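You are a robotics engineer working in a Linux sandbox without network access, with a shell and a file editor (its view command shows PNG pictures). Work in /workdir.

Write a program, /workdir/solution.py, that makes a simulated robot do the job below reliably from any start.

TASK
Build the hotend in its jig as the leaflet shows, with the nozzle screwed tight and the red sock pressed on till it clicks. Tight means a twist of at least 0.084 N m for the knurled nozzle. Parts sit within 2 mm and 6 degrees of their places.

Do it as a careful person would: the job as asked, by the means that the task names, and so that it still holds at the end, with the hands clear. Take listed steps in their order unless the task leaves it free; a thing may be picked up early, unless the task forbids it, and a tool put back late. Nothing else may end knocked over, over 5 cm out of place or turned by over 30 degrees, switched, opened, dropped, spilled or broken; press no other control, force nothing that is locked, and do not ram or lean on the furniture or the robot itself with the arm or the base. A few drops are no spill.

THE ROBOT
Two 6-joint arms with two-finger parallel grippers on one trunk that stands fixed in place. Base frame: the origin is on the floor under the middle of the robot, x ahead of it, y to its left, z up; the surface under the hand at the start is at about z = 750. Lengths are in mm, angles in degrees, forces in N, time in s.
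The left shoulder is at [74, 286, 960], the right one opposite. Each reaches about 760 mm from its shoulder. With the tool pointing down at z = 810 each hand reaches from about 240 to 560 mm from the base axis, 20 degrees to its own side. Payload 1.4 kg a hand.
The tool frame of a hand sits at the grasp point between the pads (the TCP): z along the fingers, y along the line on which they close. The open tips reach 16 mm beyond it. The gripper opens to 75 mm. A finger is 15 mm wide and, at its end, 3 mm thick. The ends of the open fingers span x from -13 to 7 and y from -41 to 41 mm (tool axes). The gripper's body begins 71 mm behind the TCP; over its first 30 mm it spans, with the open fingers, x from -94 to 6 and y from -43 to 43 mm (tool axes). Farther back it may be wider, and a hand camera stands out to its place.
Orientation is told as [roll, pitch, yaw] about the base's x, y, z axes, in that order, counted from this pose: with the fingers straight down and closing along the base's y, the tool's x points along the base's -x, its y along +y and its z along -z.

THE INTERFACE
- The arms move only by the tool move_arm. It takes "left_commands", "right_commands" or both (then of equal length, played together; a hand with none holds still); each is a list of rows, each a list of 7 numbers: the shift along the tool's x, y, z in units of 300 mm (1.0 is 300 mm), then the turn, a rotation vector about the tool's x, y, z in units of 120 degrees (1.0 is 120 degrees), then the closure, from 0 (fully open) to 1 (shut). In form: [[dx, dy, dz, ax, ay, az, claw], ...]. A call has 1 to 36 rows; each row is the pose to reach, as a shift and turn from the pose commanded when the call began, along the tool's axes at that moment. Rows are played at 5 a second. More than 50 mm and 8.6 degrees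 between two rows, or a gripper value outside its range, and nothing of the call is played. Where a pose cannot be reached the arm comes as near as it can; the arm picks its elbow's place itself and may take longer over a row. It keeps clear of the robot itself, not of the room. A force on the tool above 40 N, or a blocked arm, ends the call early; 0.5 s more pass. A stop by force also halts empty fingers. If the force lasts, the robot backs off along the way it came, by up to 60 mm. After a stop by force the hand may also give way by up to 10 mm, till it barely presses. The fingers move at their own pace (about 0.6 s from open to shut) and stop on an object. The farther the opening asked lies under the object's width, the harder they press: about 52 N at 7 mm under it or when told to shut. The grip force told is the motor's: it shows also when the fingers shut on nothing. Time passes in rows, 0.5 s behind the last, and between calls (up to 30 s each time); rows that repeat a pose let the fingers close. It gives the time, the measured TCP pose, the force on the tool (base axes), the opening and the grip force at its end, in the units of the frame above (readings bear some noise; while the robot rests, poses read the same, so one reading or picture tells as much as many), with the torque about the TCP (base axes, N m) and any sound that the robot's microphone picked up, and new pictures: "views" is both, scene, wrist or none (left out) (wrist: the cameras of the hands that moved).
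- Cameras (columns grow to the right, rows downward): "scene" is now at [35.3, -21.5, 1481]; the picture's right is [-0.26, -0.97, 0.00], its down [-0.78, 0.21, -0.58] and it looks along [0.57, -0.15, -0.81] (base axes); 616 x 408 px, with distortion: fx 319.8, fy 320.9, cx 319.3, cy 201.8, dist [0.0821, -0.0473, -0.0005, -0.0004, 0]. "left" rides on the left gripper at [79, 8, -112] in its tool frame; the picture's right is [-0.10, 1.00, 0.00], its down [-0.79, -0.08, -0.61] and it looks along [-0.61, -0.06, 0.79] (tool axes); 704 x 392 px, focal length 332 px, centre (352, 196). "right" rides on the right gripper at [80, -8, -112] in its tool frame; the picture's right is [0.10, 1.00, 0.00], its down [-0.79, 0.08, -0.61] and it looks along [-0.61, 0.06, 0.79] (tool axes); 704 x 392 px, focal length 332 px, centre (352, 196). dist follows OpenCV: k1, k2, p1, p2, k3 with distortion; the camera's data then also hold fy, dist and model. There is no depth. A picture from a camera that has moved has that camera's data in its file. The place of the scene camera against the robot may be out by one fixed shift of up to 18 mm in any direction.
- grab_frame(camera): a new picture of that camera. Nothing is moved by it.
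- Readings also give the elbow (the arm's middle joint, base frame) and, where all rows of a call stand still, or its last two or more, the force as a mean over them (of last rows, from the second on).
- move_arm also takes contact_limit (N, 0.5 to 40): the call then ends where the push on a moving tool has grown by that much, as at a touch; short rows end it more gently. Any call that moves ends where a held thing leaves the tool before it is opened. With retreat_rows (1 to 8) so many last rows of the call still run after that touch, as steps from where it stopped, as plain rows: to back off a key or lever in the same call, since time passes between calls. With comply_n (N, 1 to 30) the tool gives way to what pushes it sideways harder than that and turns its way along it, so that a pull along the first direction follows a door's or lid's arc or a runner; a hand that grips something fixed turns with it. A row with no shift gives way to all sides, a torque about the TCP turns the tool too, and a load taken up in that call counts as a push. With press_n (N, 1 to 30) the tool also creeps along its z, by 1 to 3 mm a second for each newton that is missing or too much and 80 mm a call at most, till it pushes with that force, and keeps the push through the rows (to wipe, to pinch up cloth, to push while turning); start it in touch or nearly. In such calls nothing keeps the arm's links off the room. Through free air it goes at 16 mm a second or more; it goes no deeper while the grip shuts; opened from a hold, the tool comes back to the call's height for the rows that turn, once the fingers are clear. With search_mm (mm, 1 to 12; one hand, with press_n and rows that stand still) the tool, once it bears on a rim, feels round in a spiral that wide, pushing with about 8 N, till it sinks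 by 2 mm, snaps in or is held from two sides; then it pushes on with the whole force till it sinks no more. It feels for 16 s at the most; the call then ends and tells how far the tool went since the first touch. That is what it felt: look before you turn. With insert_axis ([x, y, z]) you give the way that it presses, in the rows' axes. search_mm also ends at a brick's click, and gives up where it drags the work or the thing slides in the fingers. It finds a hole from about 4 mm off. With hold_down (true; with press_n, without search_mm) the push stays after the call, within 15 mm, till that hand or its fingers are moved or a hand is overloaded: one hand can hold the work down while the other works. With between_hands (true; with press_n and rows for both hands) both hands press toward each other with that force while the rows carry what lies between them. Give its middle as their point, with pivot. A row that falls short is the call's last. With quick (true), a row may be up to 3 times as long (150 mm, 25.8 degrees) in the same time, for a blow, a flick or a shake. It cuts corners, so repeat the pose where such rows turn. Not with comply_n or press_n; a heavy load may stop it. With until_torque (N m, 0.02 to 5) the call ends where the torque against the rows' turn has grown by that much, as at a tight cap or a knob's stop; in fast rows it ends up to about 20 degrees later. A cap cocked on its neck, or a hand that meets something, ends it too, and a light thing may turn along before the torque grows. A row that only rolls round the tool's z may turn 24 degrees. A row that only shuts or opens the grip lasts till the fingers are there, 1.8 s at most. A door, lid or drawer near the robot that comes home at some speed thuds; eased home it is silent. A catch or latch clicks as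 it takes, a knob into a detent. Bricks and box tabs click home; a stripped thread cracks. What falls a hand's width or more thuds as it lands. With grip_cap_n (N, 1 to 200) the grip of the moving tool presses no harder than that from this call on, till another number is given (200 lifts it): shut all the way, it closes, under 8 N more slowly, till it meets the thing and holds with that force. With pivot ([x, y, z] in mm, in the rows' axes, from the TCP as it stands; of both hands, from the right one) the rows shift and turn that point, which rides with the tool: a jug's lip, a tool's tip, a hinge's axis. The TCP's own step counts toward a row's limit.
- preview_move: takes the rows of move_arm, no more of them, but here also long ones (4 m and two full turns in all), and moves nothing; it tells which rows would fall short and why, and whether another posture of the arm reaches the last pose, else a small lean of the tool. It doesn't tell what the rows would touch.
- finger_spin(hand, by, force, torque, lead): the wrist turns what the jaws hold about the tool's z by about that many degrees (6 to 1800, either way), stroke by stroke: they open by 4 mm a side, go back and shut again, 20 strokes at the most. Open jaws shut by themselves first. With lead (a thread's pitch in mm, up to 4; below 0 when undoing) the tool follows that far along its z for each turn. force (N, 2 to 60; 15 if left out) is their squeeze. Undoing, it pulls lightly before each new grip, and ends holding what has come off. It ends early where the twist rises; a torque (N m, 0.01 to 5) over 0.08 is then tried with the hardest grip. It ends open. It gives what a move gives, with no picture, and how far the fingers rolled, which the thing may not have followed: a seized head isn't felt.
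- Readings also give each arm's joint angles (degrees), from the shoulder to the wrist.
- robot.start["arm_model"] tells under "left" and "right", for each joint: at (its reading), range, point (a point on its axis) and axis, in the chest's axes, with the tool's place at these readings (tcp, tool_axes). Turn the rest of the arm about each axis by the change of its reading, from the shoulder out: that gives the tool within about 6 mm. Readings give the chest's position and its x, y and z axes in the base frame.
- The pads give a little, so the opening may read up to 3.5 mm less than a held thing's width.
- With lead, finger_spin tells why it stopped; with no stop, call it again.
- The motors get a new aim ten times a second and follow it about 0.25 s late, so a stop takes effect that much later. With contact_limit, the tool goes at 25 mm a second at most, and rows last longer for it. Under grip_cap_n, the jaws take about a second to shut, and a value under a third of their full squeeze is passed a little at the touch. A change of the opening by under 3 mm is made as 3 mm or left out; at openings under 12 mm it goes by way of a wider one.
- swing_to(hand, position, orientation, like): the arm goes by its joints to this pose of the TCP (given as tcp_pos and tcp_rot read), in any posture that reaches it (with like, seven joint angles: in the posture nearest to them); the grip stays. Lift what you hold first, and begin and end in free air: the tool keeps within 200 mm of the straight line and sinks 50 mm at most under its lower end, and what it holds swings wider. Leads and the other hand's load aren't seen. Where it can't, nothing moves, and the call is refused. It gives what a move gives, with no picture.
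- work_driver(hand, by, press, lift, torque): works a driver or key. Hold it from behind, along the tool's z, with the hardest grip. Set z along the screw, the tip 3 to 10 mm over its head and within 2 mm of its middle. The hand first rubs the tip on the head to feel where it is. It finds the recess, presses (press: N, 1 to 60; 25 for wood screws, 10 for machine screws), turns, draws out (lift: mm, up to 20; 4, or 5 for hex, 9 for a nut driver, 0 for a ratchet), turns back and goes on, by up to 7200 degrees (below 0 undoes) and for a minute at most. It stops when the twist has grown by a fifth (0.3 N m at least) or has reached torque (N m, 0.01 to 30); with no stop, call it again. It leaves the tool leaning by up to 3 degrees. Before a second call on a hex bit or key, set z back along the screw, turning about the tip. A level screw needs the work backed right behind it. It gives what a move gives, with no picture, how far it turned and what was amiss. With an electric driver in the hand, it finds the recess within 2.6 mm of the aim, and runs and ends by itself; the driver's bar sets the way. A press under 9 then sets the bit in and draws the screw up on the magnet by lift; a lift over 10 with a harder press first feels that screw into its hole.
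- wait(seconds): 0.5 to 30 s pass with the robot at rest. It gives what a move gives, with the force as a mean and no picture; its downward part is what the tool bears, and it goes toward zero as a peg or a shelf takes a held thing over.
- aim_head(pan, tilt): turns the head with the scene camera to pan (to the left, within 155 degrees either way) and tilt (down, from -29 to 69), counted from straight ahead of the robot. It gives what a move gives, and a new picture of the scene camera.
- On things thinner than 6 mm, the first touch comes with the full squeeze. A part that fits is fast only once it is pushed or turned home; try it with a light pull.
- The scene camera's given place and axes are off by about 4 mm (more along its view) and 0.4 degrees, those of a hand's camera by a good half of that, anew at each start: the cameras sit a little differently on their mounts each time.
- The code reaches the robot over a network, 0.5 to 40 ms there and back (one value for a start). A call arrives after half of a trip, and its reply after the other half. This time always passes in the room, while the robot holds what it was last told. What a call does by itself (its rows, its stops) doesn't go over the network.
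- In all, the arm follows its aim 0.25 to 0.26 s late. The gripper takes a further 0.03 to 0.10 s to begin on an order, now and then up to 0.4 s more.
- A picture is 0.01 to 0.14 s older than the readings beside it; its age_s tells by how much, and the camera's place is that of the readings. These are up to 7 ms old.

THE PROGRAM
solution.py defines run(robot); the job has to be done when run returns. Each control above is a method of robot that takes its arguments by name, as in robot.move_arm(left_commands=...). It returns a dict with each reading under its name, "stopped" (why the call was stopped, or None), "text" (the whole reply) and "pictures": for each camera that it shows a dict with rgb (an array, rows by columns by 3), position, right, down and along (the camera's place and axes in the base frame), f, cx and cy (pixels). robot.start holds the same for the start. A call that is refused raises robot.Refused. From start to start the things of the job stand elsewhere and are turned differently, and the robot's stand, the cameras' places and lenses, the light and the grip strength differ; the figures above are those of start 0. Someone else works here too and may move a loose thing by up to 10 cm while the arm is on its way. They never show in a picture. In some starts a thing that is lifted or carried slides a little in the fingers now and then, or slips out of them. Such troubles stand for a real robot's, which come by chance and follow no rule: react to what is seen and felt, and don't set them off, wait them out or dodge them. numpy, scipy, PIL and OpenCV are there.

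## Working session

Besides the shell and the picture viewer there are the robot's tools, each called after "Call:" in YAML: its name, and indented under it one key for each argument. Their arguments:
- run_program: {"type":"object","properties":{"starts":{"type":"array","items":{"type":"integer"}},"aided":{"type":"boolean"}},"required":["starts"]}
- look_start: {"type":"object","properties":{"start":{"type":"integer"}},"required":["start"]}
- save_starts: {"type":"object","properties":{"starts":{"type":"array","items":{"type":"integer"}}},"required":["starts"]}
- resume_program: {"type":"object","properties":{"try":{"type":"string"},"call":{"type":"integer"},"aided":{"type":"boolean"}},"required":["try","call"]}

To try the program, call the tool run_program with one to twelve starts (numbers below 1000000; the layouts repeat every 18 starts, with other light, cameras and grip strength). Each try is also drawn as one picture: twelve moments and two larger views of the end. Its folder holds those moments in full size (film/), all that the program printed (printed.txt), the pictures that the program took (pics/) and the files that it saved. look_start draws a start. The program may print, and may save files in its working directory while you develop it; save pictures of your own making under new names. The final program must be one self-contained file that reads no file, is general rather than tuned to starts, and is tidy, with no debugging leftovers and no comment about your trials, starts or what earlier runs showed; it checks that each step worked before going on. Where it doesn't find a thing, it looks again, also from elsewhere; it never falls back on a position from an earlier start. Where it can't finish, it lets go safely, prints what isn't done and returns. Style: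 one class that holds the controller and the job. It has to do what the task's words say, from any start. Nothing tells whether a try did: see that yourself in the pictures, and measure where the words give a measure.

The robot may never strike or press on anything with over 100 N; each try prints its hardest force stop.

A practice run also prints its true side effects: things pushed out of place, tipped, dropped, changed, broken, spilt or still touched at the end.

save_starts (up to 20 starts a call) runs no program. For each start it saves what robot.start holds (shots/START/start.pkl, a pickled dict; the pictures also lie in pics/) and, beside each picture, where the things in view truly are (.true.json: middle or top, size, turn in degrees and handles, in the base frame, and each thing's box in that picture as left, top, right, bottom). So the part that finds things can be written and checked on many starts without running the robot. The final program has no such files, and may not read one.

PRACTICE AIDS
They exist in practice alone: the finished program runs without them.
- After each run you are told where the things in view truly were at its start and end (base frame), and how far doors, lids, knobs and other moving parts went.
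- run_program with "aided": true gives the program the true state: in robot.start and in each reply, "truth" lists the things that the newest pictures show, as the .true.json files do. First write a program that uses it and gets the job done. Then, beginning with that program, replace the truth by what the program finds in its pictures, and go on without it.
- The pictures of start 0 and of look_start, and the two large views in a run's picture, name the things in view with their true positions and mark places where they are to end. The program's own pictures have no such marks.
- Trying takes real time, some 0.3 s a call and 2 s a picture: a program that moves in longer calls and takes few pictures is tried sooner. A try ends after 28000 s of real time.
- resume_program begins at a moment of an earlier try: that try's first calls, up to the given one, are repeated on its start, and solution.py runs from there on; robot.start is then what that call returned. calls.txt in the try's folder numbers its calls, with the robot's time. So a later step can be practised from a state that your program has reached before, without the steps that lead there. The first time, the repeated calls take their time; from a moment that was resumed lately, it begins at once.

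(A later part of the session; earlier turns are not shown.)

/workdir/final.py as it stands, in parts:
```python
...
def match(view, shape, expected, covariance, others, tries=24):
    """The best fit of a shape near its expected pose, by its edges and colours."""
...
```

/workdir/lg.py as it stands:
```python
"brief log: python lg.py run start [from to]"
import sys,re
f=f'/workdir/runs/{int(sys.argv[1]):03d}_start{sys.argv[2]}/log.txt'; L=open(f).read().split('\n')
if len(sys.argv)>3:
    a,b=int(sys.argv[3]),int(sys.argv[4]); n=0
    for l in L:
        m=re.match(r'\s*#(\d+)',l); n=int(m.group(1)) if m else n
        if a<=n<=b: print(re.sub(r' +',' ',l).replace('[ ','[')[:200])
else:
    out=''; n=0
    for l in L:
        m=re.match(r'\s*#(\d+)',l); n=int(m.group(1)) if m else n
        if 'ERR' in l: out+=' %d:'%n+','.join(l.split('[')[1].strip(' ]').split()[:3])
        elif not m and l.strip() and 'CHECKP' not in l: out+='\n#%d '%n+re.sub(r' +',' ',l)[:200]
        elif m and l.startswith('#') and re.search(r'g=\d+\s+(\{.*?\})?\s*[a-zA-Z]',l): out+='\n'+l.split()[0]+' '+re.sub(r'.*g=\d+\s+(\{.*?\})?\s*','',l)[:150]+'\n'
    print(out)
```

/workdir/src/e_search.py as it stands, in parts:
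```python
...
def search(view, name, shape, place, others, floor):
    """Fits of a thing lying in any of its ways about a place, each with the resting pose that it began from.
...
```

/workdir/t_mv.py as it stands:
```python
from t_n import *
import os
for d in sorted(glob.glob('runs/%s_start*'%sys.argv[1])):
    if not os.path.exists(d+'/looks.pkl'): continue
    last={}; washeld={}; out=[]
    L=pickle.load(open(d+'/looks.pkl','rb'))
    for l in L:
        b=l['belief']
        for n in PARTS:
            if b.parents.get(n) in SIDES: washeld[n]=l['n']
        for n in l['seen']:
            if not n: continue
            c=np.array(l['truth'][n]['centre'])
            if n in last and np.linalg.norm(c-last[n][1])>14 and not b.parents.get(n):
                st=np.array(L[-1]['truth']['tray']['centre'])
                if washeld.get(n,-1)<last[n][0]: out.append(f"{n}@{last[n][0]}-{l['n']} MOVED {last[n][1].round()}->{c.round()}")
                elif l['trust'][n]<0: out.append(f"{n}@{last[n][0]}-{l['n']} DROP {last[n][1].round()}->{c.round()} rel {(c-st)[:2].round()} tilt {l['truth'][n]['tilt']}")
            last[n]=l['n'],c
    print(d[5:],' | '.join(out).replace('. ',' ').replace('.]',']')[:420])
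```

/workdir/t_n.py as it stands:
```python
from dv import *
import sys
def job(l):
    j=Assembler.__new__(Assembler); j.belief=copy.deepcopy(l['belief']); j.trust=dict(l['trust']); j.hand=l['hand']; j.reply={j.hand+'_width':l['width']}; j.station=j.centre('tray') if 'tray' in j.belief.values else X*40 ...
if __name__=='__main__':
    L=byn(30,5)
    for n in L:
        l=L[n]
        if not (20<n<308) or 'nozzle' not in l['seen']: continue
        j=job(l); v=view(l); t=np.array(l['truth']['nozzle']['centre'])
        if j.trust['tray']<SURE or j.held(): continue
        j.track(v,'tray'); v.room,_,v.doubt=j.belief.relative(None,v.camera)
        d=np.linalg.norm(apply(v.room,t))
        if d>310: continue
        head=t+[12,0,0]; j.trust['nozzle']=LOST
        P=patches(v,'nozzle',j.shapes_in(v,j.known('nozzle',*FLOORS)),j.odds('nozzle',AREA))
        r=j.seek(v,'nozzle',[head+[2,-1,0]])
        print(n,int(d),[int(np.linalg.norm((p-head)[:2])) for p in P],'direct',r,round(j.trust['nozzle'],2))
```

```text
truly, at the end (base frame, mm): hotend jig middle [493.0, -93.0, 772.0], turned 180.0 degrees; finned cooler middle [493.0, -101.0, 790.0], turned 180.0 degrees; fan shroud middle [493.0, -94.0, 795.0], turned 180.0 degrees; small fan middle [493.0, -82.0, 799.0], turned 180.0 degrees; insulator ring middle [493.0, -101.0, 815.0], turned 31.0 degrees; heater core middle [493.0, -101.0, 824.0], turned 35.0 degrees; knurled nozzle middle [493.0, -101.0, 824.0], turned 88.0 degrees; silicone sock middle [493.0, -101.0, 833.0], turned 159.0 degrees; battery cell middle [460.0, 390.0, 759.0], turned 0.0 degrees; battery cell middle [470.0, 425.0, 759.0], turned 0.0 degrees; red lead middle [333.0, -620.0, 752.0]; pasted board middle [475.0, 500.0, 756.0], turned -86.0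 degrees; red plug middle [424.0, -603.0, 755.0], turned 1.0 degrees; red plug middle [424.0, -637.0, 755.0], turned 15.0 degrees; soldering iron middle [575.0, -340.0, 789.0], turned -90.0 degrees; test fan middle [569.0, 340.0, 792.0], turned to 0.0 degrees (shut 0.0, open 360.0)
truly, parts that move: test fan turns from 0 (shut) to 360 (open) degrees: 0 at the start, 0 to 0 on the way, 0 at the end; insert press knob slides from 0 (shut) to 75 (open) mm: -0 at the start, -0 to -0 on the way, -0 at the end; bench power supply output button slides from 0 (shut) to 3 (open) mm: -0 at the start, -0 to -0 on the way, -0 at the end; bench power supply volts dial turns from 0 (shut) to 180 (open) degrees: 0 at the start, 0 to 0 on the way, 0 at the end; bench power supply power switch turns from -7 (shut) to 7 (open) degrees: -7 at the start, -7 to -7 on the way, -7 at the end; heat insert press power switch turns from -7 (shut) to 7 (open) degrees: -7 at the start, -7 to -7 on the way, -7 at the end; fume extractor power switch turns from -7 (shut) to 7 (open) degrees: -7 at the start, -7 to -7 on the way, -7 at the end; soldering station heat dial turns from 0 (shut) to 120 (open) degrees: 0 at the start, 0 to 0 on the way, 0 at the end
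calls 625 real 4604 cpu 532 setbacks 1 left []

start 38: the program ran to its end; ended at 1082 s after 500 calls; force stops 0; side effects: none; picture: runs/035_start38/film.png
truly, at the start (base frame, mm): hotend jig middle [445.0, -193.0, 772.0], turned 167.0 degrees; finned cooler middle [479.0, -70.0, 779.0], turned -90.0 degrees; fan shroud middle [462.0, -1.0, 767.0], turned 83.0 degrees; small fan middle [479.0, 50.0, 769.0], turned -90.0 degrees; insulator ring middle [463.0, 100.0, 759.0], turned -90.0 degrees; heater core middle [441.0, 178.0, 762.0], turned -13.0 degrees; knurled nozzle middle [528.0, 102.0, 762.0], turned 179.0 degrees; silicone sock middle [493.0, 176.0, 765.0], turned 82.0 degrees; hotend tray middle [479.0, 55.0, 763.0], turned -90.0 degrees; leaflet middle [626.0, -215.0, 919.0], turned -90.0 degrees; battery cell middle [460.0, 290.0, 759.0], turned 0.0 degrees; battery cell middle [470.0, 325.0, 759.0], turned 0.0 degrees; test fan middle [569.0, 240.0, 792.0], turned to 0.0 degrees (shut 0.0, open 360.0); soldering iron cord middle [556.0, -378.0, 756.0]; soldering iron middle [575.0, -440.0, 789.0], turned -90.0 degrees; insert press knob middle [666.0, 30.0, 980.0], slid to -0.0 (shut 0.0, open 75.0)
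truly, at the end (base frame, mm): hotend jig middle [445.0, -193.0, 772.0], turned 167.0 degrees; finned cooler middle [443.0, -201.0, 790.0], turned -12.0 degrees; fan shroud middle [444.0, -194.0, 795.0], turned 168.0 degrees; small fan middle [447.0, -182.0, 799.0], turned 168.0 degrees; insulator ring middle [443.0, -201.0, 815.0], turned -84.0 degrees; knurled nozzle middle [443.0, -201.0, 824.0], turned -148.0 degrees; silicone sock middle [443.0, -201.0, 833.0], turned 80.0 degrees; pasted board middle [475.0, 400.0, 756.0], turned -86.0 degrees; battery cell middle [470.0, 325.0, 759.0], turned 0.0 degrees; rough bracket middle [470.0, 520.0, 771.0], turned -90.0 degrees; battery cell middle [460.0, 290.0, 759.0], turned 0.0 degrees; soldering iron middle [575.0, -440.0, 789.0], turned -90.0 degrees; reflow hot plate start button middle [502.0, 575.0, 778.0], slid to -0.0 (shut 0.0, open 3.0); iron rest middle [550.0, -440.0, 774.0], turned -90.0 degrees; red lead middle [333.0, -720.0, 752.0]; soldering iron cord middle [556.0, -378.0, 756.0]
truly, parts that move: test fan turns from 0 (shut) to 360 (open) degrees: 0 at the start, 0 to 0 on the way, 0 at the end; insert press knob slides from 0 (shut) to 75 (open) mm: -0 at the start, -0 to -0 on the way, -0 at the end; reflow hot plate start button slides from 0 (shut) to 3 (open) mm: -0 at the start, -0 to -0 on the way, -0 at the end; cell charger test button slides from 0 (shut) to 3 (open) mm: -0 at the start, -0 to -0 on the way, -0 at the end; bench power supply output button slides from 0 (shut) to 3 (open) mm: -0 at the start, -0 to -0 on the way, -0 at the end; bench power supply volts dial turns from 0 (shut) to 180 (open) degrees: 0 at the start, 0 to 0 on the way, 0 at the end; bench power supply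 power switch turns from -7 (shut) to 7 (open) degrees: -7 at the start, -7 to -7 on the way, -7 at the end; fume extractor power switch turns from -7 (shut) to 7 (open) degrees: -7 at the start, -7 to -7 on the way, -7 at the end
calls 500 real 4053 cpu 417 setbacks 0 left []

start 100: the program ran to its end; ended at 1152 s after 543 calls; force stops 0; side effects: none; picture: runs/035_start100/film.png
truly, at the start (base frame, mm): hotend jig middle [503.0, -211.0, 772.0], turned -128.0 degrees; finned cooler middle [470.0, -24.0, 774.0], turned 93.0 degrees; fan shroud middle [529.0, -7.0, 767.0], turned -90.0 degrees; small fan middle [529.0, 50.0, 769.0], turned -90.0 degrees; insulator ring middle [513.0, 100.0, 759.0], turned -90.0 degrees; heater core middle [547.0, 135.0, 762.0], turned -90.0 degrees; knurled nozzle middle [491.0, 148.0, 759.0], turned -96.0 degrees; silicone sock middle [538.0, 185.0, 765.0], turned -81.0 degrees; rough bracket middle [520.0, 520.0, 771.0], turned -90.0 degrees; pasted board middle [525.0, 400.0, 756.0], turned -86.0 degrees; battery cell middle [520.0, 325.0, 759.0], turned 0.0 degrees; battery cell middle [510.0, 290.0, 759.0], turned 0.0 degrees; leaflet middle [676.0, -215.0, 919.0], turned -90.0 degrees; reflow hot plate start button middle [552.0, 575.0, 778.0], slid to -0.0 (shut 0.0, open 3.0); soldering iron cord middle [606.0, -378.0, 756.0]; soldering iron middle [625.0, -440.0, 789.0], turned -90.0 degrees
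truly, at the end (base frame, mm): hotend jig middle [503.0, -211.0, 772.0], turned -128.0 degrees; finned cooler middle [509.0, -216.0, 790.0], turned 53.0 degrees; fan shroud middle [504.0, -212.0, 795.0], turned -127.0 degrees; small fan middle [494.0, -204.0, 799.0], turned -127.0 degrees; insulator ring middle [509.0, -216.0, 815.0], turned -130.0 degrees; knurled nozzle middle [509.0, -216.0, 824.0], turned -172.0 degrees; silicone sock middle [509.0, -216.0, 833.0], turned -139.0 degrees; battery cell middle [520.0, 325.0, 759.0], turned 0.0 degrees; pasted board middle [525.0, 400.0, 756.0], turned -86.0 degrees; battery cell middle [510.0, 290.0, 759.0], turned 0.0 degrees; rough bracket middle [520.0, 520.0, 771.0], turned -90.0 degrees; reflow hot plate start button middle [552.0, 575.0, 778.0], slid to -0.0 (shut 0.0, open 3.0); red lead middle [383.0, -720.0, 752.0]; soldering iron middle [625.0, -440.0, 789.0], turned -90.0 degrees; iron rest middle [600.0, -440.0, 774.0], turned -90.0 degrees; cell charger test button middle [630.0, 440.0, 775.0], slid to -0.0 (shut 0.0, open 3.0)
truly, parts that move: reflow hot plate start button slides from 0 (shut) to 3 (open) mm: -0 at the start, -0 to -0 on the way, -0 at the end; test fan turns from 0 (shut) to 360 (open) degrees: 0 at the start, 0 to 0 on the way, 0 at the end; insert press knob slides from 0 (shut) to 75 (open) mm: -0 at the start, -0 to -0 on the way, -0 at the end; bench power supply output button slides from 0 (shut) to 3 (open) mm: -0 at the start, -0 to -0 on the way, -0 at the end; bench power supply volts dial turns from 0 (shut) to 180 (open) degrees: 0 at the start, 0 to 0 on the way, 0 at the end; bench power supply power switch turns from -7 (shut) to 7 (open) degrees: -7 at the start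, -7 to -7 on the way, -7 at the end; cell charger test button slides from 0 (shut) to 3 (open) mm: -0 at the start, -0 to -0 on the way, -0 at the end; fume extractor power switch turns from -7 (shut) to 7 (open) degrees: -7 at the start, -7 to -7 on the way, -7 at the end
calls 543 real 4311 cpu 442 setbacks 0 left []

start 101: the program ran to its end; ended at 1343 s after 643 calls; force stops 0; side effects: none; picture: runs/035_start101/film.png
truly, at the start (base frame, mm): hotend jig middle [478.0, -140.0, 772.0], turned -90.0 degrees; finned cooler middle [498.0, -42.0, 778.0], turned 149.0 degrees; fan shroud middle [479.0, 43.0, 767.0], turned -90.0 degrees; small fan middle [479.0, 100.0, 769.0], turned -90.0 degrees; insulator ring middle [463.0, 150.0, 759.0], turned -90.0 degrees; heater core middle [459.0, 237.0, 762.0], turned 88.0 degrees; knurled nozzle middle [430.0, 202.0, 762.0], turned -3.0 degrees; silicone sock middle [495.0, 241.0, 765.0], turned -90.0 degrees; hotend tray middle [479.0, 105.0, 763.0], turned -90.0 degrees; leaflet middle [626.0, -165.0, 919.0], turned -90.0 degrees; battery cell middle [460.0, 340.0, 759.0], turned 0.0 degrees; insert press knob middle [666.0, 80.0, 980.0], slid to -0.0 (shut 0.0, open 75.0); test fan middle [569.0, 290.0, 792.0], turned to 0.0 degrees (shut 0.0, open 360.0); battery cell middle [470.0, 375.0, 759.0], turned 0.0 degrees; soldering iron cord middle [556.0, -328.0, 756.0]; soldering iron middle [575.0, -390.0, 789.0], turned -90.0 degrees
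truly, at the end (base frame, mm): hotend jig middle [478.0, -140.0, 772.0], turned -90.0 degrees; finned cooler middle [486.0, -140.0, 790.0], turned 90.0 degrees; fan shroud middle [479.0, -140.0, 795.0], turned -89.0 degrees; small fan middle [466.0, -140.0, 799.0], turned -89.0 degrees; insulator ring middle [486.0, -141.0, 815.0], turned 33.0 degrees; heater core middle [486.0, -140.0, 824.0], turned 80.0 degrees; silicone sock middle [486.0, -140.0, 833.0], turned 158.0 degrees; battery cell middle [460.0, 340.0, 759.0], turned 0.0 degrees; battery cell middle [470.0, 375.0, 759.0], turned 0.0 degrees; pasted board middle [475.0, 450.0, 756.0], turned -86.0 degrees; red lead middle [333.0, -670.0, 752.0]; soldering iron middle [575.0, -390.0, 789.0], turned -90.0 degrees; rough bracket middle [470.0, 570.0, 771.0], turned -90.0 degrees; red plug middle [424.0, -653.0, 755.0], turned 1.0 degrees; iron rest middle [550.0, -390.0, 774.0], turned -90.0 degrees; red plug middle [424.0, -687.0, 755.0], turned 15.0 degrees
truly, parts that move: insert press knob slides from 0 (shut) to 75 (open) mm: -0 at the start, -0 to -0 on the way, -0 at the end; test fan turns from 0 (shut) to 360 (open) degrees: 0 at the start, 0 to 0 on the way, 0 at the end; cell charger test button slides from 0 (shut) to 3 (open) mm: -0 at the start, -0 to -0 on the way, -0 at the end; reflow hot plate start button slides from 0 (shut) to 3 (open) mm: -0 at the start, -0 to -0 on the way, -0 at the end; bench power supply output button slides from 0 (shut) to 3 (open) mm: -0 at the start, -0 to -0 on the way, -0 at the end; bench power supply volts dial turns from 0 (shut) to 180 (open) degrees: 0 at the start, 0 to 0 on the way, 0 at the end; bench power supply power switch turns from -7 (shut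) to 7 (open) degrees: -7 at the start, -7 to -7 on the way, -7 at the end; fume extractor power switch turns from -7 (shut) to 7 (open) degrees: -7 at the start, -7 to -7 on the way, -7 at the end
calls 643 real 4790 cpu 574 setbacks 1 left []

start 103: the program ran to its end; ended at 1223 s after 564 calls; force stops 0; side effects: none; picture: runs/035_start103/film.png
truly, at the start (base frame, mm): hotend jig middle [482.0, -217.0, 772.0], turned 166.0 degrees; finned cooler middle [518.0, -71.0, 779.0], turned -91.0 degrees; fan shroud middle [519.0, -8.0, 767.0], turned -91.0 degrees; small fan middle [520.0, 49.0, 769.0], turned -91.0 degrees; insulator ring middle [504.0, 100.0, 759.0], turned -91.0 degrees; heater core middle [505.0, 139.0, 762.0], turned -164.0 degrees; knurled nozzle middle [416.0, 179.0, 756.0], turned -10.0 degrees; silicone sock middle [542.0, 229.0, 761.0], turned -15.0 degrees; rough bracket middle [520.0, 520.0, 771.0], turned -90.0 degrees; pasted board middle [525.0, 400.0, 756.0], turned -86.0 degrees; leaflet middle [676.0, -215.0, 919.0], turned -90.0 degrees; battery cell middle [520.0, 325.0, 759.0], turned 0.0 degrees; battery cell middle [510.0, 290.0, 759.0], turned 0.0 degrees; reflow hot plate start button middle [552.0, 575.0, 778.0], slid to -0.0 (shut 0.0, open 3.0); soldering iron cord middle [606.0, -378.0, 756.0]; soldering iron middle [625.0, -440.0, 789.0], turned -90.0 degrees
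truly, at the end (base frame, mm): hotend jig middle [482.0, -217.0, 772.0], turned 166.0 degrees; finned cooler middle [480.0, -225.0, 790.0], turned -14.0 degrees; fan shroud middle [482.0, -218.0, 795.0], turned 166.0 degrees; small fan middle [485.0, -206.0, 799.0], turned 167.0 degrees; insulator ring middle [480.0, -225.0, 815.0], turned 39.0 degrees; heater core middle [480.0, -225.0, 824.0], turned 162.0 degrees; knurled nozzle middle [480.0, -225.0, 824.0], turned -158.0 degrees; silicone sock middle [480.0, -225.0, 833.0], turned -9.0 degrees; pasted board middle [525.0, 400.0, 756.0], turned -86.0 degrees; battery cell middle [520.0, 325.0, 759.0], turned 0.0 degrees; rough bracket middle [520.0, 520.0, 771.0], turned -90.0 degrees; battery cell middle [510.0, 290.0, 759.0], turned 0.0 degrees; soldering iron middle [625.0, -440.0, 789.0], turned -90.0 degrees; red lead middle [383.0, -720.0, 752.0]; reflow hot plate start button middle [552.0, 575.0, 778.0], slid to -0.0 (shut 0.0, open 3.0); iron rest middle [600.0, -440.0, 774.0], turned -90.0 degrees
truly, parts that move: reflow hot plate start button slides from 0 (shut) to 3 (open) mm: -0 at the start, -0 to -0 on the way, -0 at the end; test fan turns from 0 (shut) to 360 (open) degrees: 0 at the start, 0 to 0 on the way, 0 at the end; insert press knob slides from 0 (shut) to 75 (open) mm: -0 at the start, -0 to -0 on the way, -0 at the end; bench power supply output button slides from 0 (shut) to 3 (open) mm: -0 at the start, -0 to -0 on the way, -0 at the end; bench power supply volts dial turns from 0 (shut) to 180 (open) degrees: 0 at the start, 0 to 0 on the way, 0 at the end; bench power supply power switch turns from -7 (shut) to 7 (open) degrees: -7 at the start, -7 to -7 on the way, -7 at the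 end; fume extractor power switch turns from -7 (shut) to 7 (open) degrees: -7 at the start, -7 to -7 on the way, -7 at the end; heat insert press power switch turns from -7 (shut) to 7 (open) degrees: -7 at the start, -7 to -7 on the way, -7 at the end
calls 564 real 4387 cpu 455 setbacks 1 left []

start 104: the program ran to its end; ended at 1132 s after 529 calls; force stops 0; side effects: none; picture: runs/035_start104/film.png
truly, at the start (base frame, mm): hotend jig middle [415.0, -122.0, 772.0], turned -136.0 degrees; finned cooler middle [456.0, 37.0, 778.0], turned 155.0 degrees; fan shroud middle [429.0, 93.0, 767.0], turned -90.0 degrees; small fan middle [429.0, 150.0, 769.0], turned -90.0 degrees; insulator ring middle [413.0, 200.0, 759.0], turned -90.0 degrees; heater core middle [447.0, 235.0, 762.0], turned -90.0 degrees; knurled nozzle middle [485.0, 204.0, 760.0], turned -1.0 degrees; silicone sock middle [445.0, 291.0, 765.0], turned -90.0 degrees; hotend tray middle [429.0, 155.0, 763.0], turned -90.0 degrees; leaflet middle [576.0, -115.0, 919.0], turned -90.0 degrees; insert press knob middle [616.0, 130.0, 980.0], slid to -0.0 (shut 0.0, open 75.0); battery cell middle [410.0, 390.0, 759.0], turned 0.0 degrees; test fan middle [519.0, 340.0, 792.0], turned to 0.0 degrees (shut 0.0, open 360.0); battery cell middle [420.0, 425.0, 759.0], turned 0.0 degrees; bench power supply output button middle [605.0, 298.0, 835.0], slid to -0.0 (shut 0.0, open 3.0); soldering iron cord middle [506.0, -278.0, 756.0]
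truly, at the end (base frame, mm): hotend jig middle [415.0, -122.0, 772.0], turned -136.0 degrees; finned cooler middle [421.0, -128.0, 790.0], turned 45.0 degrees; fan shroud middle [416.0, -123.0, 795.0], turned -135.0 degrees; small fan middle [407.0, -114.0, 799.0], turned -135.0 degrees; insulator ring middle [421.0, -128.0, 815.0], turned -147.0 degrees; knurled nozzle middle [421.0, -128.0, 824.0], turned 98.0 degrees; silicone sock middle [420.0, -128.0, 833.0], turned -99.0 degrees; battery cell middle [410.0, 390.0, 759.0], turned 0.0 degrees; battery cell middle [420.0, 425.0, 759.0], turned 0.0 degrees; pasted board middle [425.0, 500.0, 756.0], turned -86.0 degrees; red lead middle [283.0, -620.0, 752.0]; red plug middle [374.0, -603.0, 755.0], turned 1.0 degrees; soldering iron middle [525.0, -340.0, 789.0], turned -90.0 degrees; red plug middle [374.0, -637.0, 755.0], turned 15.0 degrees; test fan middle [519.0, 340.0, 792.0], turned to 0.0 degrees (shut 0.0, open 360.0); iron rest middle [500.0, -340.0, 774.0], turned -90.0 degrees
truly, parts that move: insert press knob slides from 0 (shut) to 75 (open) mm: -0 at the start, -0 to -0 on the way, -0 at the end; test fan turns from 0 (shut) to 360 (open) degrees: 0 at the start, 0 to 0 on the way, 0 at the end; bench power supply output button slides from 0 (shut) to 3 (open) mm: -0 at the start, -0 to -0 on the way, -0 at the end; cell charger test button slides from 0 (shut) to 3 (open) mm: -0 at the start, -0 to -0 on the way, -0 at the end; bench power supply volts dial turns from 0 (shut) to 180 (open) degrees: 0 at the start, 0 to 0 on the way, 0 at the end; bench power supply power switch turns from -7 (shut) to 7 (open) degrees: -7 at the start, -7 to -7 on the way, -7 at the end; heat insert press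 power switch turns from -7 (shut) to 7 (open) degrees: -7 at the start, -7 to -7 on the way, -7 at the end; fume extractor power switch turns from -7 (shut) to 7 (open) degrees: -7 at the start, -7 to -7 on the way, -7 at the end
calls 529 real 4083 cpu 432 setbacks 0 left []

start 105: the program ran to its end; ended at 1085 s after 521 calls; force stops 0; side effects: none; picture: runs/035_start105/film.png
truly, at the start (base frame, mm): hotend jig middle [501.0, -272.0, 772.0], turned -126.0 degrees; finned cooler middle [540.0, -147.0, 778.0], turned -18.0 degrees; fan shroud middle [515.0, -60.0, 767.0], turned -95.0 degrees; small fan middle [520.0, -4.0, 769.0], turned -95.0 degrees; insulator ring middle [508.0, 48.0, 759.0], turned -95.0 degrees; heater core middle [584.0, 79.0, 760.0], turned -51.0 degrees; knurled nozzle middle [442.0, 70.0, 756.0], turned 20.0 degrees; silicone sock middle [548.0, 135.0, 765.0], turned -95.0 degrees; rough bracket middle [520.0, 470.0, 771.0], turned -90.0 degrees; pasted board middle [525.0, 350.0, 756.0], turned -86.0 degrees; battery cell middle [520.0, 275.0, 759.0], turned 0.0 degrees; reflow hot plate start button middle [552.0, 525.0, 778.0], slid to -0.0 (shut 0.0, open 3.0); battery cell middle [510.0, 240.0, 759.0], turned 0.0 degrees; leaflet middle [676.0, -265.0, 919.0], turned -90.0 degrees; hotend tray middle [520.0, 1.0, 763.0], turned -95.0 degrees; cell charger test button middle [630.0, 390.0, 775.0], slid to -0.0 (shut 0.0, open 3.0)
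truly, at the end (base frame, mm): hotend jig middle [501.0, -272.0, 772.0], turned -126.0 degrees; finned cooler middle [508.0, -277.0, 790.0], turned 54.0 degrees; fan shroud middle [502.0, -273.0, 795.0], turned -126.0 degrees; small fan middle [492.0, -266.0, 799.0], turned -126.0 degrees; insulator ring middle [508.0, -277.0, 815.0], turned -166.0 degrees; knurled nozzle middle [508.0, -277.0, 824.0], turned 154.0 degrees; silicone sock middle [508.0, -277.0, 833.0], turned -100.0 degrees; rough bracket middle [520.0, 470.0, 771.0], turned -90.0 degrees; pasted board middle [525.0, 350.0, 756.0], turned -86.0 degrees; battery cell middle [520.0, 275.0, 759.0], turned 0.0 degrees; reflow hot plate start button middle [552.0, 525.0, 778.0], slid to -0.0 (shut 0.0, open 3.0); battery cell middle [510.0, 240.0, 759.0], turned 0.0 degrees; soldering iron middle [625.0, -490.0, 789.0], turned -90.0 degrees; iron rest middle [600.0, -490.0, 774.0], turned -90.0 degrees; soldering iron cord middle [606.0, -428.0, 756.0]; cell charger test button middle [630.0, 390.0, 775.0], slid to -0.0 (shut 0.0, open 3.0)
truly, parts that move: reflow hot plate start button slides from 0 (shut) to 3 (open) mm: -0 at the start, -0 to -0 on the way, -0 at the end; cell charger test button slides from 0 (shut) to 3 (open) mm: -0 at the start, -0 to -0 on the way, -0 at the end; test fan turns from 0 (shut) to 360 (open) degrees: 0 at the start, 0 to 0 on the way, 0 at the end; bench power supply output button slides from 0 (shut) to 3 (open) mm: -0 at the start, -0 to -0 on the way, -0 at the end; bench power supply volts dial turns from 0 (shut) to 180 (open) degrees: 0 at the start, 0 to 0 on the way, 0 at the end; insert press knob slides from 0 (shut) to 75 (open) mm: -0 at the start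, -0 to -0 on the way, -0 at the end; bench power supply power switch turns from -7 (shut) to 7 (open) degrees: -7 at the start, -7 to -7 on the way, -7 at the end; fume extractor power switch turns from -7 (shut) to 7 (open) degrees: -7 at the start, -7 to -7 on the way, -7 at the end
calls 521 real 3854 cpu 383 setbacks 0 left []

start 106: the program ran to its end; ended at 1317 s after 610 calls; force stops 0; side effects: none; picture: runs/035_start106/film.png
truly, at the start (base frame, mm): hotend jig middle [430.0, -345.0, 772.0], turned -22.0 degrees; finned cooler middle [501.0, -195.0, 778.0], turned 20.0 degrees; fan shroud middle [467.0, -112.0, 767.0], turned -90.0 degrees; small fan middle [466.0, -55.0, 769.0], turned -90.0 degrees; insulator ring middle [450.0, -5.0, 759.0], turned -90.0 degrees; heater core middle [535.0, 62.0, 758.0], turned -179.0 degrees; knurled nozzle middle [464.0, 41.0, 759.0], turned -162.0 degrees; silicone sock middle [482.0, 86.0, 765.0], turned -90.0 degrees; rough bracket middle [470.0, 420.0, 771.0], turned -90.0 degrees; reflow hot plate start button middle [502.0, 475.0, 778.0], slid to -0.0 (shut 0.0, open 3.0); pasted board middle [475.0, 300.0, 756.0], turned -86.0 degrees; battery cell middle [470.0, 225.0, 759.0], turned 0.0 degrees; battery cell middle [460.0, 190.0, 759.0], turned 0.0 degrees; leaflet middle [626.0, -315.0, 919.0], turned -90.0 degrees; cell charger test button middle [580.0, 340.0, 775.0], slid to -0.0 (shut 0.0, open 3.0); hotend tray middle [466.0, -50.0, 763.0], turned -90.0 degrees
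truly, at the end (base frame, mm): hotend jig middle [430.0, -345.0, 772.0], turned -22.0 degrees; finned cooler middle [433.0, -338.0, 790.0], turned -22.0 degrees; fan shroud middle [430.0, -344.0, 795.0], turned -22.0 degrees; small fan middle [425.0, -355.0, 799.0], turned -22.0 degrees; insulator ring middle [432.0, -337.0, 815.0], turned 168.0 degrees; knurled nozzle middle [433.0, -338.0, 824.0], turned 40.0 degrees; silicone sock middle [432.0, -338.0, 833.0], turned 178.0 degrees; rough bracket middle [470.0, 420.0, 771.0], turned -90.0 degrees; reflow hot plate start button middle [502.0, 475.0, 778.0], slid to -0.0 (shut 0.0, open 3.0); pasted board middle [475.0, 300.0, 756.0], turned -86.0 degrees; battery cell middle [470.0, 225.0, 759.0], turned 0.0 degrees; soldering iron middle [575.0, -540.0, 789.0], turned -90.0 degrees; soldering iron cord middle [556.0, -478.0, 756.0]; battery cell middle [460.0, 190.0, 759.0], turned 0.0 degrees; iron rest middle [550.0, -540.0, 774.0], turned -90.0 degrees; leaflet middle [626.0, -315.0, 919.0], turned -90.0 degrees
truly, parts that move: reflow hot plate start button slides from 0 (shut) to 3 (open) mm: -0 at the start, -0 to -0 on the way, -0 at the end; cell charger test button slides from 0 (shut) to 3 (open) mm: -0 at the start, -0 to -0 on the way, -0 at the end; test fan turns from 0 (shut) to 360 (open) degrees: 0 at the start, 0 to 0 on the way, 0 at the end; bench power supply output button slides from 0 (shut) to 3 (open) mm: -0 at the start, -0 to -0 on the way, -0 at the end; bench power supply volts dial turns from 0 (shut) to 180 (open) degrees: 0 at the start, 0 to 0 on the way, 0 at the end; bench power supply power switch turns from -7 (shut) to 7 (open) degrees: -7 at the start, -7 to -7 on the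 way, -7 at the end; insert press knob slides from 0 (shut) to 75 (open) mm: -0 at the start, -0 to -0 on the way, -0 at the end; fume extractor power switch turns from -7 (shut) to 7 (open) degrees: -7 at the start, -7 to -7 on the way, -7 at the end
calls 610 real 4614 cpu 550 setbacks 3 left []

start 107: the program ran to its end; ended at 1170 s after 571 calls; force stops 0; side effects: none; picture: runs/035_start107/film.png
truly, at the start (base frame, mm): hotend jig middle [501.0, -92.0, 772.0], turned -177.0 degrees; finned cooler middle [579.0, -53.0, 767.0], turned 71.0 degrees; fan shroud middle [529.0, 93.0, 767.0], turned -90.0 degrees; small fan middle [529.0, 150.0, 769.0], turned -90.0 degrees; insulator ring middle [513.0, 200.0, 759.0], turned -90.0 degrees; heater core middle [561.0, 224.0, 762.0], turned 176.0 degrees; knurled nozzle middle [511.0, 263.0, 776.0], turned -90.0 degrees; silicone sock middle [545.0, 291.0, 765.0], turned -90.0 degrees; battery cell middle [520.0, 425.0, 759.0], turned 0.0 degrees; battery cell middle [510.0, 390.0, 759.0], turned 0.0 degrees; leaflet middle [676.0, -115.0, 919.0], turned -90.0 degrees; pasted board middle [525.0, 500.0, 756.0], turned -86.0 degrees; rough bracket middle [520.0, 620.0, 771.0], turned -90.0 degrees; hotend tray middle [529.0, 155.0, 763.0], turned -90.0 degrees; soldering iron cord middle [606.0, -278.0, 756.0]; reflow hot plate start button middle [552.0, 675.0, 778.0], slid to -0.0 (shut 0.0, open 3.0)
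truly, at the end (base frame, mm): hotend jig middle [501.0, -92.0, 772.0], turned -177.0 degrees; finned cooler middle [501.0, -100.0, 790.0], turned -176.0 degrees; fan shroud middle [501.0, -93.0, 795.0], turned -176.0 degrees; small fan middle [500.0, -81.0, 799.0], turned -176.0 degrees; insulator ring middle [501.0, -100.0, 815.0], turned 11.0 degrees; heater core middle [501.0, -100.0, 824.0], turned 149.0 degrees; knurled nozzle middle [501.0, -100.0, 824.0], turned -161.0 degrees; silicone sock middle [501.0, -100.0, 833.0], turned -170.0 degrees; red lead middle [383.0, -620.0, 752.0]; battery cell middle [510.0, 390.0, 759.0], turned 0.0 degrees; battery cell middle [520.0, 425.0, 759.0], turned 0.0 degrees; red plug middle [474.0, -603.0, 755.0], turned 1.0 degrees; pasted board middle [525.0, 500.0, 756.0], turned -86.0 degrees; red plug middle [474.0, -637.0, 755.0], turned 15.0 degrees; green plug middle [474.0, -671.0, 755.0], turned 180.0 degrees; rough bracket middle [520.0, 620.0, 771.0], turned -90.0 degrees
truly, parts that move: reflow hot plate start button slides from 0 (shut) to 3 (open) mm: -0 at the start, -0 to -0 on the way, -0 at the end; insert press knob slides from 0 (shut) to 75 (open) mm: -0 at the start, -0 to -0 on the way, -0 at the end; test fan turns from 0 (shut) to 360 (open) degrees: 0 at the start, 0 to 0 on the way, 0 at the end; bench power supply output button slides from 0 (shut) to 3 (open) mm: -0 at the start, -0 to -0 on the way, -0 at the end; bench power supply volts dial turns from 0 (shut) to 180 (open) degrees: 0 at the start, 0 to 0 on the way, 0 at the end; bench power supply power switch turns from -7 (shut) to 7 (open) degrees: -7 at the start, -7 to -7 on the way, -7 at the end; fume extractor power switch turns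 from -7 (shut) to 7 (open) degrees: -7 at the start, -7 to -7 on the way, -7 at the end; soldering station power switch turns from -7 (shut) to 7 (open) degrees: -7 at the start, -7 to -7 on the way, -7 at the end
calls 571 real 4152 cpu 440 setbacks 0 left []
```

```bash
cd /workdir; for s in 84 85 53 81 38 100 101 103 104 105 106 107; do echo "== $s"; grep -E "PRINT" runs/035_start$s/log.txt; grep -c STAGE runs/035_start$s/log.txt; done; python3 t_mv.py 035
```

```text
== 84
PRINT Setback: the fingers did not close on the nozzle as meant
PRINT The hotend is built.
7
== 85
PRINT The hotend is built.
6
== 53
PRINT The hotend is built.
4
== 81
PRINT Setback: the ring is not where it was
PRINT The hotend is built.
6
== 38
PRINT The hotend is built.
0
== 100
PRINT The hotend is built.
3
== 101
PRINT Setback: the sock does not sit in its place
PRINT The hotend is built.
5
== 103
PRINT Setback: the ring is not where it was
PRINT The hotend is built.
4
== 104
PRINT The hotend is built.
2
== 105
PRINT The hotend is built.
2
== 106
PRINT Setback: the core is not where it was
PRINT Setback: the core is not where it seemed to be
PRINT Setback: the core is not where it seemed to be
PRINT The hotend is built.
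2
== 107
PRINT The hotend is built.
4
035_start100 
035_start101 nozzle@21-25 MOVED [430 202 762]->[466 187 760]
035_start103 ring@242-247 MOVED [323  37 755]->[314 -43 755]
035_start104 
035_start105 ring@179-184 MOVED [508  48 759]->[538  42 759]
035_start106 core@220-227 MOVED [535  62 758]->[600  62 758]
035_start107 
035_start38 
035_start53 
035_start81 ring@223-228 MOVED [320  32 755]->[371 -27 755] | ring@228-235 MOVED [371 -27 755]->[384 -43 755]
035_start84 
035_start85 sock@536-540 MOVED [543 231 761]->[558 254 761]
```

```bash
cd /workdir; for s in 84 85 53 81 38 100 101 103 104 105 106 107; do echo "== $s"; grep -E "until_torque" runs/035_start$s/log.txt | tail -5 | sed -E 's/ +/ /g' | cut -c1-230; done
```

```text
== 84
#519 t=1176 move_ r [ 474.8 -139.3 850.2] ypr=[-46. -10. -0.] F=[-7 -2 2] tz=0.11 w=12.0 g=51 {'until_torque': 0.12} 
#526 t=1202 move_ r [ 475.3 -139.3 849.2] ypr=[-46. -10. -0.] F=[-4 -1 4] tz=0.13 w=12.0 g=51 {'until_torque': 0.12} 
#533 t=1224 move_ r [ 475.1 -142.4 851.2] ypr=[ 22. -10. 0.] F=[ 0 0 -1] tz=-0.01 w=12.0 g=51 {'until_torque': 0.12} stopped in row 20 (right hand): the torque grew by the amount asked; the commanded pose is now the measured one
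#540 t=1240 move_ r [ 477.1 -145.4 849.8] ypr=[ 81. -10. -0.] F=[0 1 0] tz=0.13 w=12.0 g=51 {'until_torque': 0.3} 
#547 t=1259 move_ r [ 473.3 -141.9 850.4] ypr=[ 5. -10. -0.] F=[1 0 0] tz=-0.01 w=12.0 g=51 {'until_torque': 0.11} stopped in row 22 (right hand): the torque grew by the amount asked; the commanded pose is now the measured one
== 85
#498 t=1135 move_ r [ 478.6 -220.1 851.8] ypr=[-64. -5. -0.] F=[4 1 2] tz=0.06 w=12.1 g=53 {'until_torque': 0.12} 
#506 t=1158 move_ r [ 477.8 -219.5 851.1] ypr=[-64. -5. -0.] F=[5 1 4] tz=0.09 w=12.1 g=53 {'until_torque': 0.12} 
#514 t=1181 move_ r [ 478.2 -220.7 852. ] ypr=[26. -5. -0.] F=[0 0 2] tz=-0.11 w=12.1 g=54 {'until_torque': 0.12} stopped in row 17 (right hand): the torque grew by the amount asked; the commanded pose is now the measured one
#522 t=1197 move_ r [ 477.9 -223.2 849.9] ypr=[64. -5. 0.] F=[-2 1 4] tz=0.21 w=11.9 g=53 {'until_torque': 0.3} 
#529 t=1208 move_ r [ 480.4 -222.7 851. ] ypr=[108. -5. 0.] F=[6 1 2] tz=-0.22 w=12.1 g=53 {'until_torque': 0.11} stopped in row 2 (right hand): the torque grew by the amount asked; the commanded pose is now the measured one
== 53
#536 t=1196 move_ r [507.7 -91.8 850.6] ypr=[-40. -15. -0.] F=[-7 -5 3] tz=0.07 w=12.2 g=44 {'until_torque': 0.12} 
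#543 t=1218 move_ r [507.9 -91.9 850.4] ypr=[-40. -15. -0.] F=[-7 -4 2] tz=0.06 w=12.2 g=43 {'until_torque': 0.12} 
#550 t=1236 move_ r [507.2 -96.7 851.7] ypr=[ 26. -15. -0.] F=[-1 0 0] tz=-0.08 w=12.2 g=44 {'until_torque': 0.12} stopped in row 11 (right hand): the torque grew by the amount asked; the commanded pose is now the measured one
#557 t=1249 move_ r [507.3 -97.2 850.6] ypr=[ 39. -15. -0.] F=[5 2 3] tz=0.17 w=12.2 g=44 {'until_torque': 0.3} 
#565 t=1263 move_ r [509.9 -97.8 854.2] ypr=[ 70. -15. -0.] F=[0 0 1] tz=-0.04 w=12.1 g=45 {'until_torque': 0.11} stopped in row 5 (right hand): the torque grew by the amount asked; the commanded pose is now the measured one
== 81
#522 t=1142 move_ r [494.9 -87.9 851.4] ypr=[-52. -10. -0.] F=[-6 -2 2] tz=0.07 w=12.2 g=44 {'until_torque': 0.12} 
#529 t=1168 move_ r [495.5 -88.1 851.1] ypr=[-51. -10. -0.] F=[0 0 5] tz=0.05 w=12.2 g=44 {'until_torque': 0.12} 
#537 t=1192 move_ r [494.6 -90.9 852. ] ypr=[ 29. -10. 0.] F=[0 0 0] tz=-0.03 w=12.2 g=43 {'until_torque': 0.12} stopped in row 17 (right hand): the torque grew by the amount asked; the commanded pose is now the measured one
#545 t=1210 move_ r [495.9 -92.6 852.1] ypr=[ 75. -10. -0.] F=[4 3 4] tz=0.16 w=12.2 g=44 {'until_torque': 0.3} 
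#553 t=1224 move_ r [497.6 -93. 853.6] ypr=[109. -10. -0.] F=[0 0 0] tz=-0.02 w=12.2 g=46 {'until_torque': 0.11} stopped in row 3 (right hand): the torque grew by the amount asked; the commanded pose is now the measured one
== 38
#404 t=913 move_ r [ 456.2 -201.4 849.7] ypr=[-46. -0. -0.] F=[5 2 4] tz=0.05 w=12.0 g=52 {'until_torque': 0.12} 
#412 t=935 move_ r [ 456.8 -201.8 849. ] ypr=[-46. 0. 0.] F=[5 1 3] tz=0.05 w=12.0 g=52 {'until_torque': 0.12} 
#419 t=958 move_ r [ 455.4 -202. 849.6] ypr=[32. 0. 0.] F=[-3 0 0] tz=-0.13 w=12.0 g=52 {'until_torque': 0.12} stopped in row 19 (right hand): the torque grew by the amount asked; the commanded pose is now the measured one
#426 t=974 move_ r [ 457.4 -204. 848.2] ypr=[82. 0. 0.] F=[-5 -2 4] tz=0.16 w=12.2 g=53 {'until_torque': 0.3} 
#433 t=985 move_ r [ 459.5 -203.3 848.5] ypr=[121. 0. 0.] F=[5 3 2] tz=-0.17 w=12.2 g=52 {'until_torque': 0.11} stopped in row 3 (right hand): the torque grew by the amount asked; the commanded pose is now the measured one
== 100
#450 t=984 move_ r [ 519.7 -204.8 851.4] ypr=[-76. -10. -0.] F=[-6 -1 3] tz=0.05 w=12.0 g=51 {'until_torque': 0.12} 
#458 t=1010 move_ r [ 519.4 -204.1 849.5] ypr=[-75. -10. 0.] F=[-3 0 4] tz=0.07 w=12.0 g=50 {'until_torque': 0.12} 
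#466 t=1033 move_ r [ 517.6 -208.4 850.6] ypr=[ 9. -10. -0.] F=[-1 1 0] tz=-0.07 w=12.0 g=50 {'until_torque': 0.12} stopped in row 17 (right hand): the torque grew by the amount asked; the commanded pose is now the measured one
#473 t=1049 move_ r [ 518.1 -210.1 850.9] ypr=[ 52. -10. -0.] F=[2 0 1] tz=0.24 w=12.0 g=50 {'until_torque': 0.3} 
#481 t=1062 move_ r [ 520.5 -210.3 851.5] ypr=[ 95. -10. -0.] F=[-2 0 0] tz=-0.1 w=12.0 g=50 {'until_torque': 0.11} stopped in row 3 (right hand): the torque grew by the amount asked; the commanded pose is now the measured one
== 101
#516 t=1116 move_ r [ 496.6 -145.6 850.4] ypr=[-46. -10. -0.] F=[0 0 4] tz=0.06 w=12.2 g=51 {'until_torque': 0.12} 
#524 t=1140 move_ r [ 496.5 -145.1 850.4] ypr=[-46. -10. -0.] F=[-3 -1 5] tz=0.04 w=12.2 g=51 {'until_torque': 0.12} 
#532 t=1166 move_ r [ 495.9 -148.6 851.9] ypr=[ 20. -10. -0.] F=[0 1 0] tz=-0.04 w=12.0 g=51 {'until_torque': 0.12} stopped in row 19 (right hand): the torque grew by the amount asked; the commanded pose is now the measured one
#539 t=1183 move_ r [ 499.4 -152. 850.9] ypr=[ 81. -10. -0.] F=[3 1 3] tz=0.21 w=12.2 g=51 {'until_torque': 0.3} 
#546 t=1194 move_ r [ 500.7 -150.4 852.1] ypr=[125. -10. -0.] F=[-1 -1 1] tz=-0.04 w=12.2 g=51 {'until_torque': 0.11} stopped in row 3 (right hand): the torque grew by the amount asked; the commanded pose is now the measured one
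== 103
#472 t=1054 move_ r [ 476.9 -221.1 850.6] ypr=[-52. -0. -0.] F=[5 2 3] tz=0.07 w=12.1 g=53 {'until_torque': 0.12} 
#479 t=1080 move_ r [ 476.5 -221. 851. ] ypr=[-52. 0. -0.] F=[-2 1 2] tz=0.1 w=12.0 g=53 {'until_torque': 0.12} 
#487 t=1103 move_ r [ 475.9 -222.8 850.1] ypr=[10. 1. 0.] F=[0 0 1] tz=-0.08 w=12.1 g=53 {'until_torque': 0.12} stopped in row 21 (right hand): the torque grew by the amount asked; the commanded pose is now the measured one
#495 t=1120 move_ r [ 477.6 -223.7 849.6] ypr=[75. 0. 0.] F=[-6 0 4] tz=0.17 w=12.0 g=53 {'until_torque': 0.3} 
#502 t=1132 move_ r [ 479.8 -225.4 849.6] ypr=[110. 0. 0.] F=[3 2 0] tz=-0.05 w=12.3 g=53 {'until_torque': 0.11} stopped in row 3 (right hand): the torque grew by the amount asked; the commanded pose is now the measured one
== 104
#437 t=969 move_ r [ 414.6 -127.8 850.4] ypr=[-34. -5. -0.] F=[3 3 2] tz=0.08 w=12.4 g=52 {'until_torque': 0.12} 
#445 t=996 move_ r [ 414.6 -128.3 850.9] ypr=[-33. -5. -0.] F=[4 2 2] tz=0.08 w=12.1 g=52 {'until_torque': 0.12} 
#453 t=1017 move_ r [ 415.1 -132.5 852.5] ypr=[57. -4. 0.] F=[1 0 1] tz=-0.08 w=12.0 g=52 {'until_torque': 0.12} stopped in row 15 (right hand): the torque grew by the amount asked; the commanded pose is now the measured one
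#461 t=1033 move_ r [ 417.9 -132.4 850. ] ypr=[94. -5. 0.] F=[-4 0 4] tz=0.17 w=12.1 g=52 {'until_torque': 0.3} 
#469 t=1044 move_ r [ 420.2 -131.5 850.4] ypr=[136. -5. 0.] F=[4 3 2] tz=-0.11 w=12.0 g=52 {'until_torque': 0.11} stopped in row 3 (right hand): the torque grew by the amount asked; the commanded pose is now the measured one
== 105
#426 t=918 move_ r [ 495.6 -277. 851.6] ypr=[-58. -5. -0.] F=[8 1 4] tz=0.02 w=12.0 g=42 {'until_torque': 0.12} 
#434 t=941 move_ r [ 495.8 -277.4 851.9] ypr=[-58. -5. 0.] F=[4 1 3] tz=0.05 w=12.0 g=43 {'until_torque': 0.12} 
#442 t=964 move_ r [ 494.7 -280.3 850.4] ypr=[ 8. -4. 0.] F=[-1 1 0] tz=-0.07 w=12.2 g=41 {'until_torque': 0.12} stopped in row 19 (right hand): the torque grew by the amount asked; the commanded pose is now the measured one
#449 t=980 move_ r [ 497.8 -282.7 849.1] ypr=[69. -5. -0.] F=[-6 0 3] tz=0.12 w=12.0 g=42 {'until_torque': 0.3} 
#457 t=993 move_ r [ 499.9 -284.5 851.3] ypr=[107. -5. 0.] F=[4 1 2] tz=-0.07 w=12.2 g=43 {'until_torque': 0.11} stopped in row 4 (right hand): the torque grew by the amount asked; the commanded pose is now the measured one
== 106
#519 t=1147 move_ r [ 426.7 -344.3 851.3] ypr=[-64. 0. -0.] F=[ 4 -1 2] tz=0.09 w=12.2 g=43 {'until_torque': 0.12} 
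#527 t=1173 move_ r [ 426.8 -344.7 850.6] ypr=[-64. 0. -0.] F=[4 1 3] tz=0.06 w=12.2 g=43 {'until_torque': 0.12} 
#534 t=1197 move_ r [ 425. -345.6 850.8] ypr=[4. 1. 0.] F=[0 0 0] tz=-0.05 w=12.2 g=42 {'until_torque': 0.12} stopped in row 20 (right hand): the torque grew by the amount asked; the commanded pose is now the measured one
#542 t=1214 move_ r [ 426.8 -347. 849.4] ypr=[63. 0. 0.] F=[-4 2 4] tz=0.17 w=12.2 g=43 {'until_torque': 0.3} 
#549 t=1225 move_ r [ 428.8 -348.8 852. ] ypr=[101. -0. 0.] F=[2 0 3] tz=-0.07 w=12.0 g=42 {'until_torque': 0.11} stopped in row 3 (right hand): the torque grew by the amount asked; the commanded pose is now the measured one
== 107
#482 t=1008 move_ r [507. -93.5 851.4] ypr=[-46. -15. -0.] F=[-6 -4 3] tz=0.02 w=12.1 g=44 {'until_torque': 0.12} 
#489 t=1030 move_ r [507.2 -93.7 851.8] ypr=[-46. -15. -0.] F=[-6 -4 3] tz=0.06 w=12.2 g=45 {'until_torque': 0.12} 
#496 t=1051 move_ r [505.5 -96.5 851.7] ypr=[ -5. -15. -1.] F=[3 2 2] tz=-0.02 w=12.2 g=44 {'until_torque': 0.12} stopped in row 17 (right hand): the torque grew by the amount asked; the commanded pose is now the measured one
#503 t=1066 move_ r [507.1 -99. 850.8] ypr=[ 45. -15. -0.] F=[-2 -1 1] tz=0.16 w=12.2 g=43 {'until_torque': 0.3} 
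#510 t=1078 move_ r [ 509.6 -100.8 851.2] ypr=[ 87. -15. -0.] F=[-7 -2 -2] tz=-0.1 w=12.2 g=44 {'until_torque': 0.11} stopped in row 3 (right hand): the torque grew by the amount asked; the commanded pose is now the measured one
```

```bash
cd /workdir; cat > t_tw.py <<'E'
"true nozzle yaw per stroke"
import re,sys,glob
import numpy as np
for f in sorted(glob.glob(f'runs/{sys.argv[1]}_start*/log.txt')):
    L=open(f).read().split('\n'); on=False; ys=[]; fresh=True; tz=[]
    for l in L:
        if l.startswith('STEP'):
            if on and 'sock' in l: on='end'
            elif 'screw' in l: on=True
        if 'until_torque' in l: fresh=True; tz.append(float(re.search(r'tz=(\S+)',l).group(1)))
        m=re.match(r'\s+#\d+ nozzle .* yaw \S+/(\S+)',l)
        if on and m and fresh: ys.append(float(m.group(1))); fresh=False
    d=(-np.diff(ys)+20)%360-20
    print(f.split('/')[1],int(d.sum()),d.astype(int)[-6:],'last',ys[-1],'tz',tz[-6:])
E
python3 t_tw.py 035; python3 lg.py 35 101 | tail -22
```

```text
035_start100 2197 [174 173 174 171  89  26] last -173.0 tz [0.08, 0.05, 0.07, -0.07, 0.24, -0.1]
035_start101 2203 [174 173 173 173 107  16] last 127.0 tz [0.0, 0.06, 0.04, -0.04, 0.21, -0.04]
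035_start103 2195 [173 173 174 173 105  13] last -158.0 tz [0.07, 0.07, 0.1, -0.08, 0.17, -0.05]
035_start104 2203 [175 171 173 174  83  38] last 97.0 tz [0.05, 0.08, 0.08, -0.08, 0.17, -0.11]
035_start105 2197 [171 174 173 173 106  13] last 154.0 tz [0.06, 0.02, 0.05, -0.07, 0.12, -0.07]
035_start106 2208 [174 173 173 174 104  23] last 39.0 tz [0.07, 0.09, 0.06, -0.05, 0.17, -0.07]
035_start107 2190 [138 137 138 138  97  25] last -163.0 tz [0.07, 0.02, 0.06, -0.02, 0.16, -0.1]
035_start38 2216 [172 173 172 173  96  44] last -143.0 tz [0.06, 0.05, 0.05, -0.13, 0.16, -0.17]
035_start53 2242 [127 124 126 125  57  47] last 139.0 tz [0.05, 0.07, 0.06, -0.08, 0.17, -0.04]
035_start81 2187 [174 175 173 173  94  10] last 88.0 tz [0.02, 0.07, 0.05, -0.03, 0.16, -0.02]
035_start84 2228 [173 173 174 174 105  42] last 103.0 tz [0.04, 0.11, 0.13, -0.01, 0.13, -0.01]
035_start85 2199 [173 173 174 174  84  32] last -153.0 tz [0.06, 0.06, 0.09, -0.11, 0.21, -0.22]
#425 STROKE right -10 128 -46
#532 stopped in row 19 (right hand): the torque grew by the amount asked; the commanded pose is now the measured one

#546 stopped in row 3 (right hand): the torque grew by the amount asked; the commanded pose is now the measured one

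#549 STEP sock #549
#557 PLAN sock left [5.4 1. 1.4 0. ] w26+12 [-51. -46. 1.] [-42. -46. 1.] 1s
#572 STEP sock held #572
#572 PLAN sock left [4.4 0. 1.4 0. ] w26+12 [ 30. -46. -1.] [-52. -46. 2.] 1s 580:-0.7,-0.3,18. 581:-1.5,0.8,10. 582:0.3,1.1,6.
#586 STEP press check sock #586
#591 SEATED sock None est [0.4 0.9 5.4] true [ -3. 7. 838.] 823.0 tilt 17 yaw -1.0
#591 PRINT Setback: the sock does not sit in its place
#593 STEP sock #593
#599 PLAN sock right [4.2 0.7 0.4 0. ] w26+12 [113. -3. -2.] [ 20. -21. -0.] 1s
#610 STEP sock held #610
#610 PLAN sock right [4. 0. 1. 0.] w26+12 [102. -3. -4.] [ 0. -21. -0.] 1s 620:-0.6,-0.7,15.7 621:-1.4,-0.6,10.9 622:0.,-1.1,6.3 623:-0.5,-0.3,1.7
#627 STEP press check sock #627
#632 SEATED sock core est [0. 0. 1.] true [ 0. 9. 834.] 823.0 tilt 0 yaw -111.0
#632 STEP press #632
#640 heard: snap

#643 PRINT The hotend is built.
```

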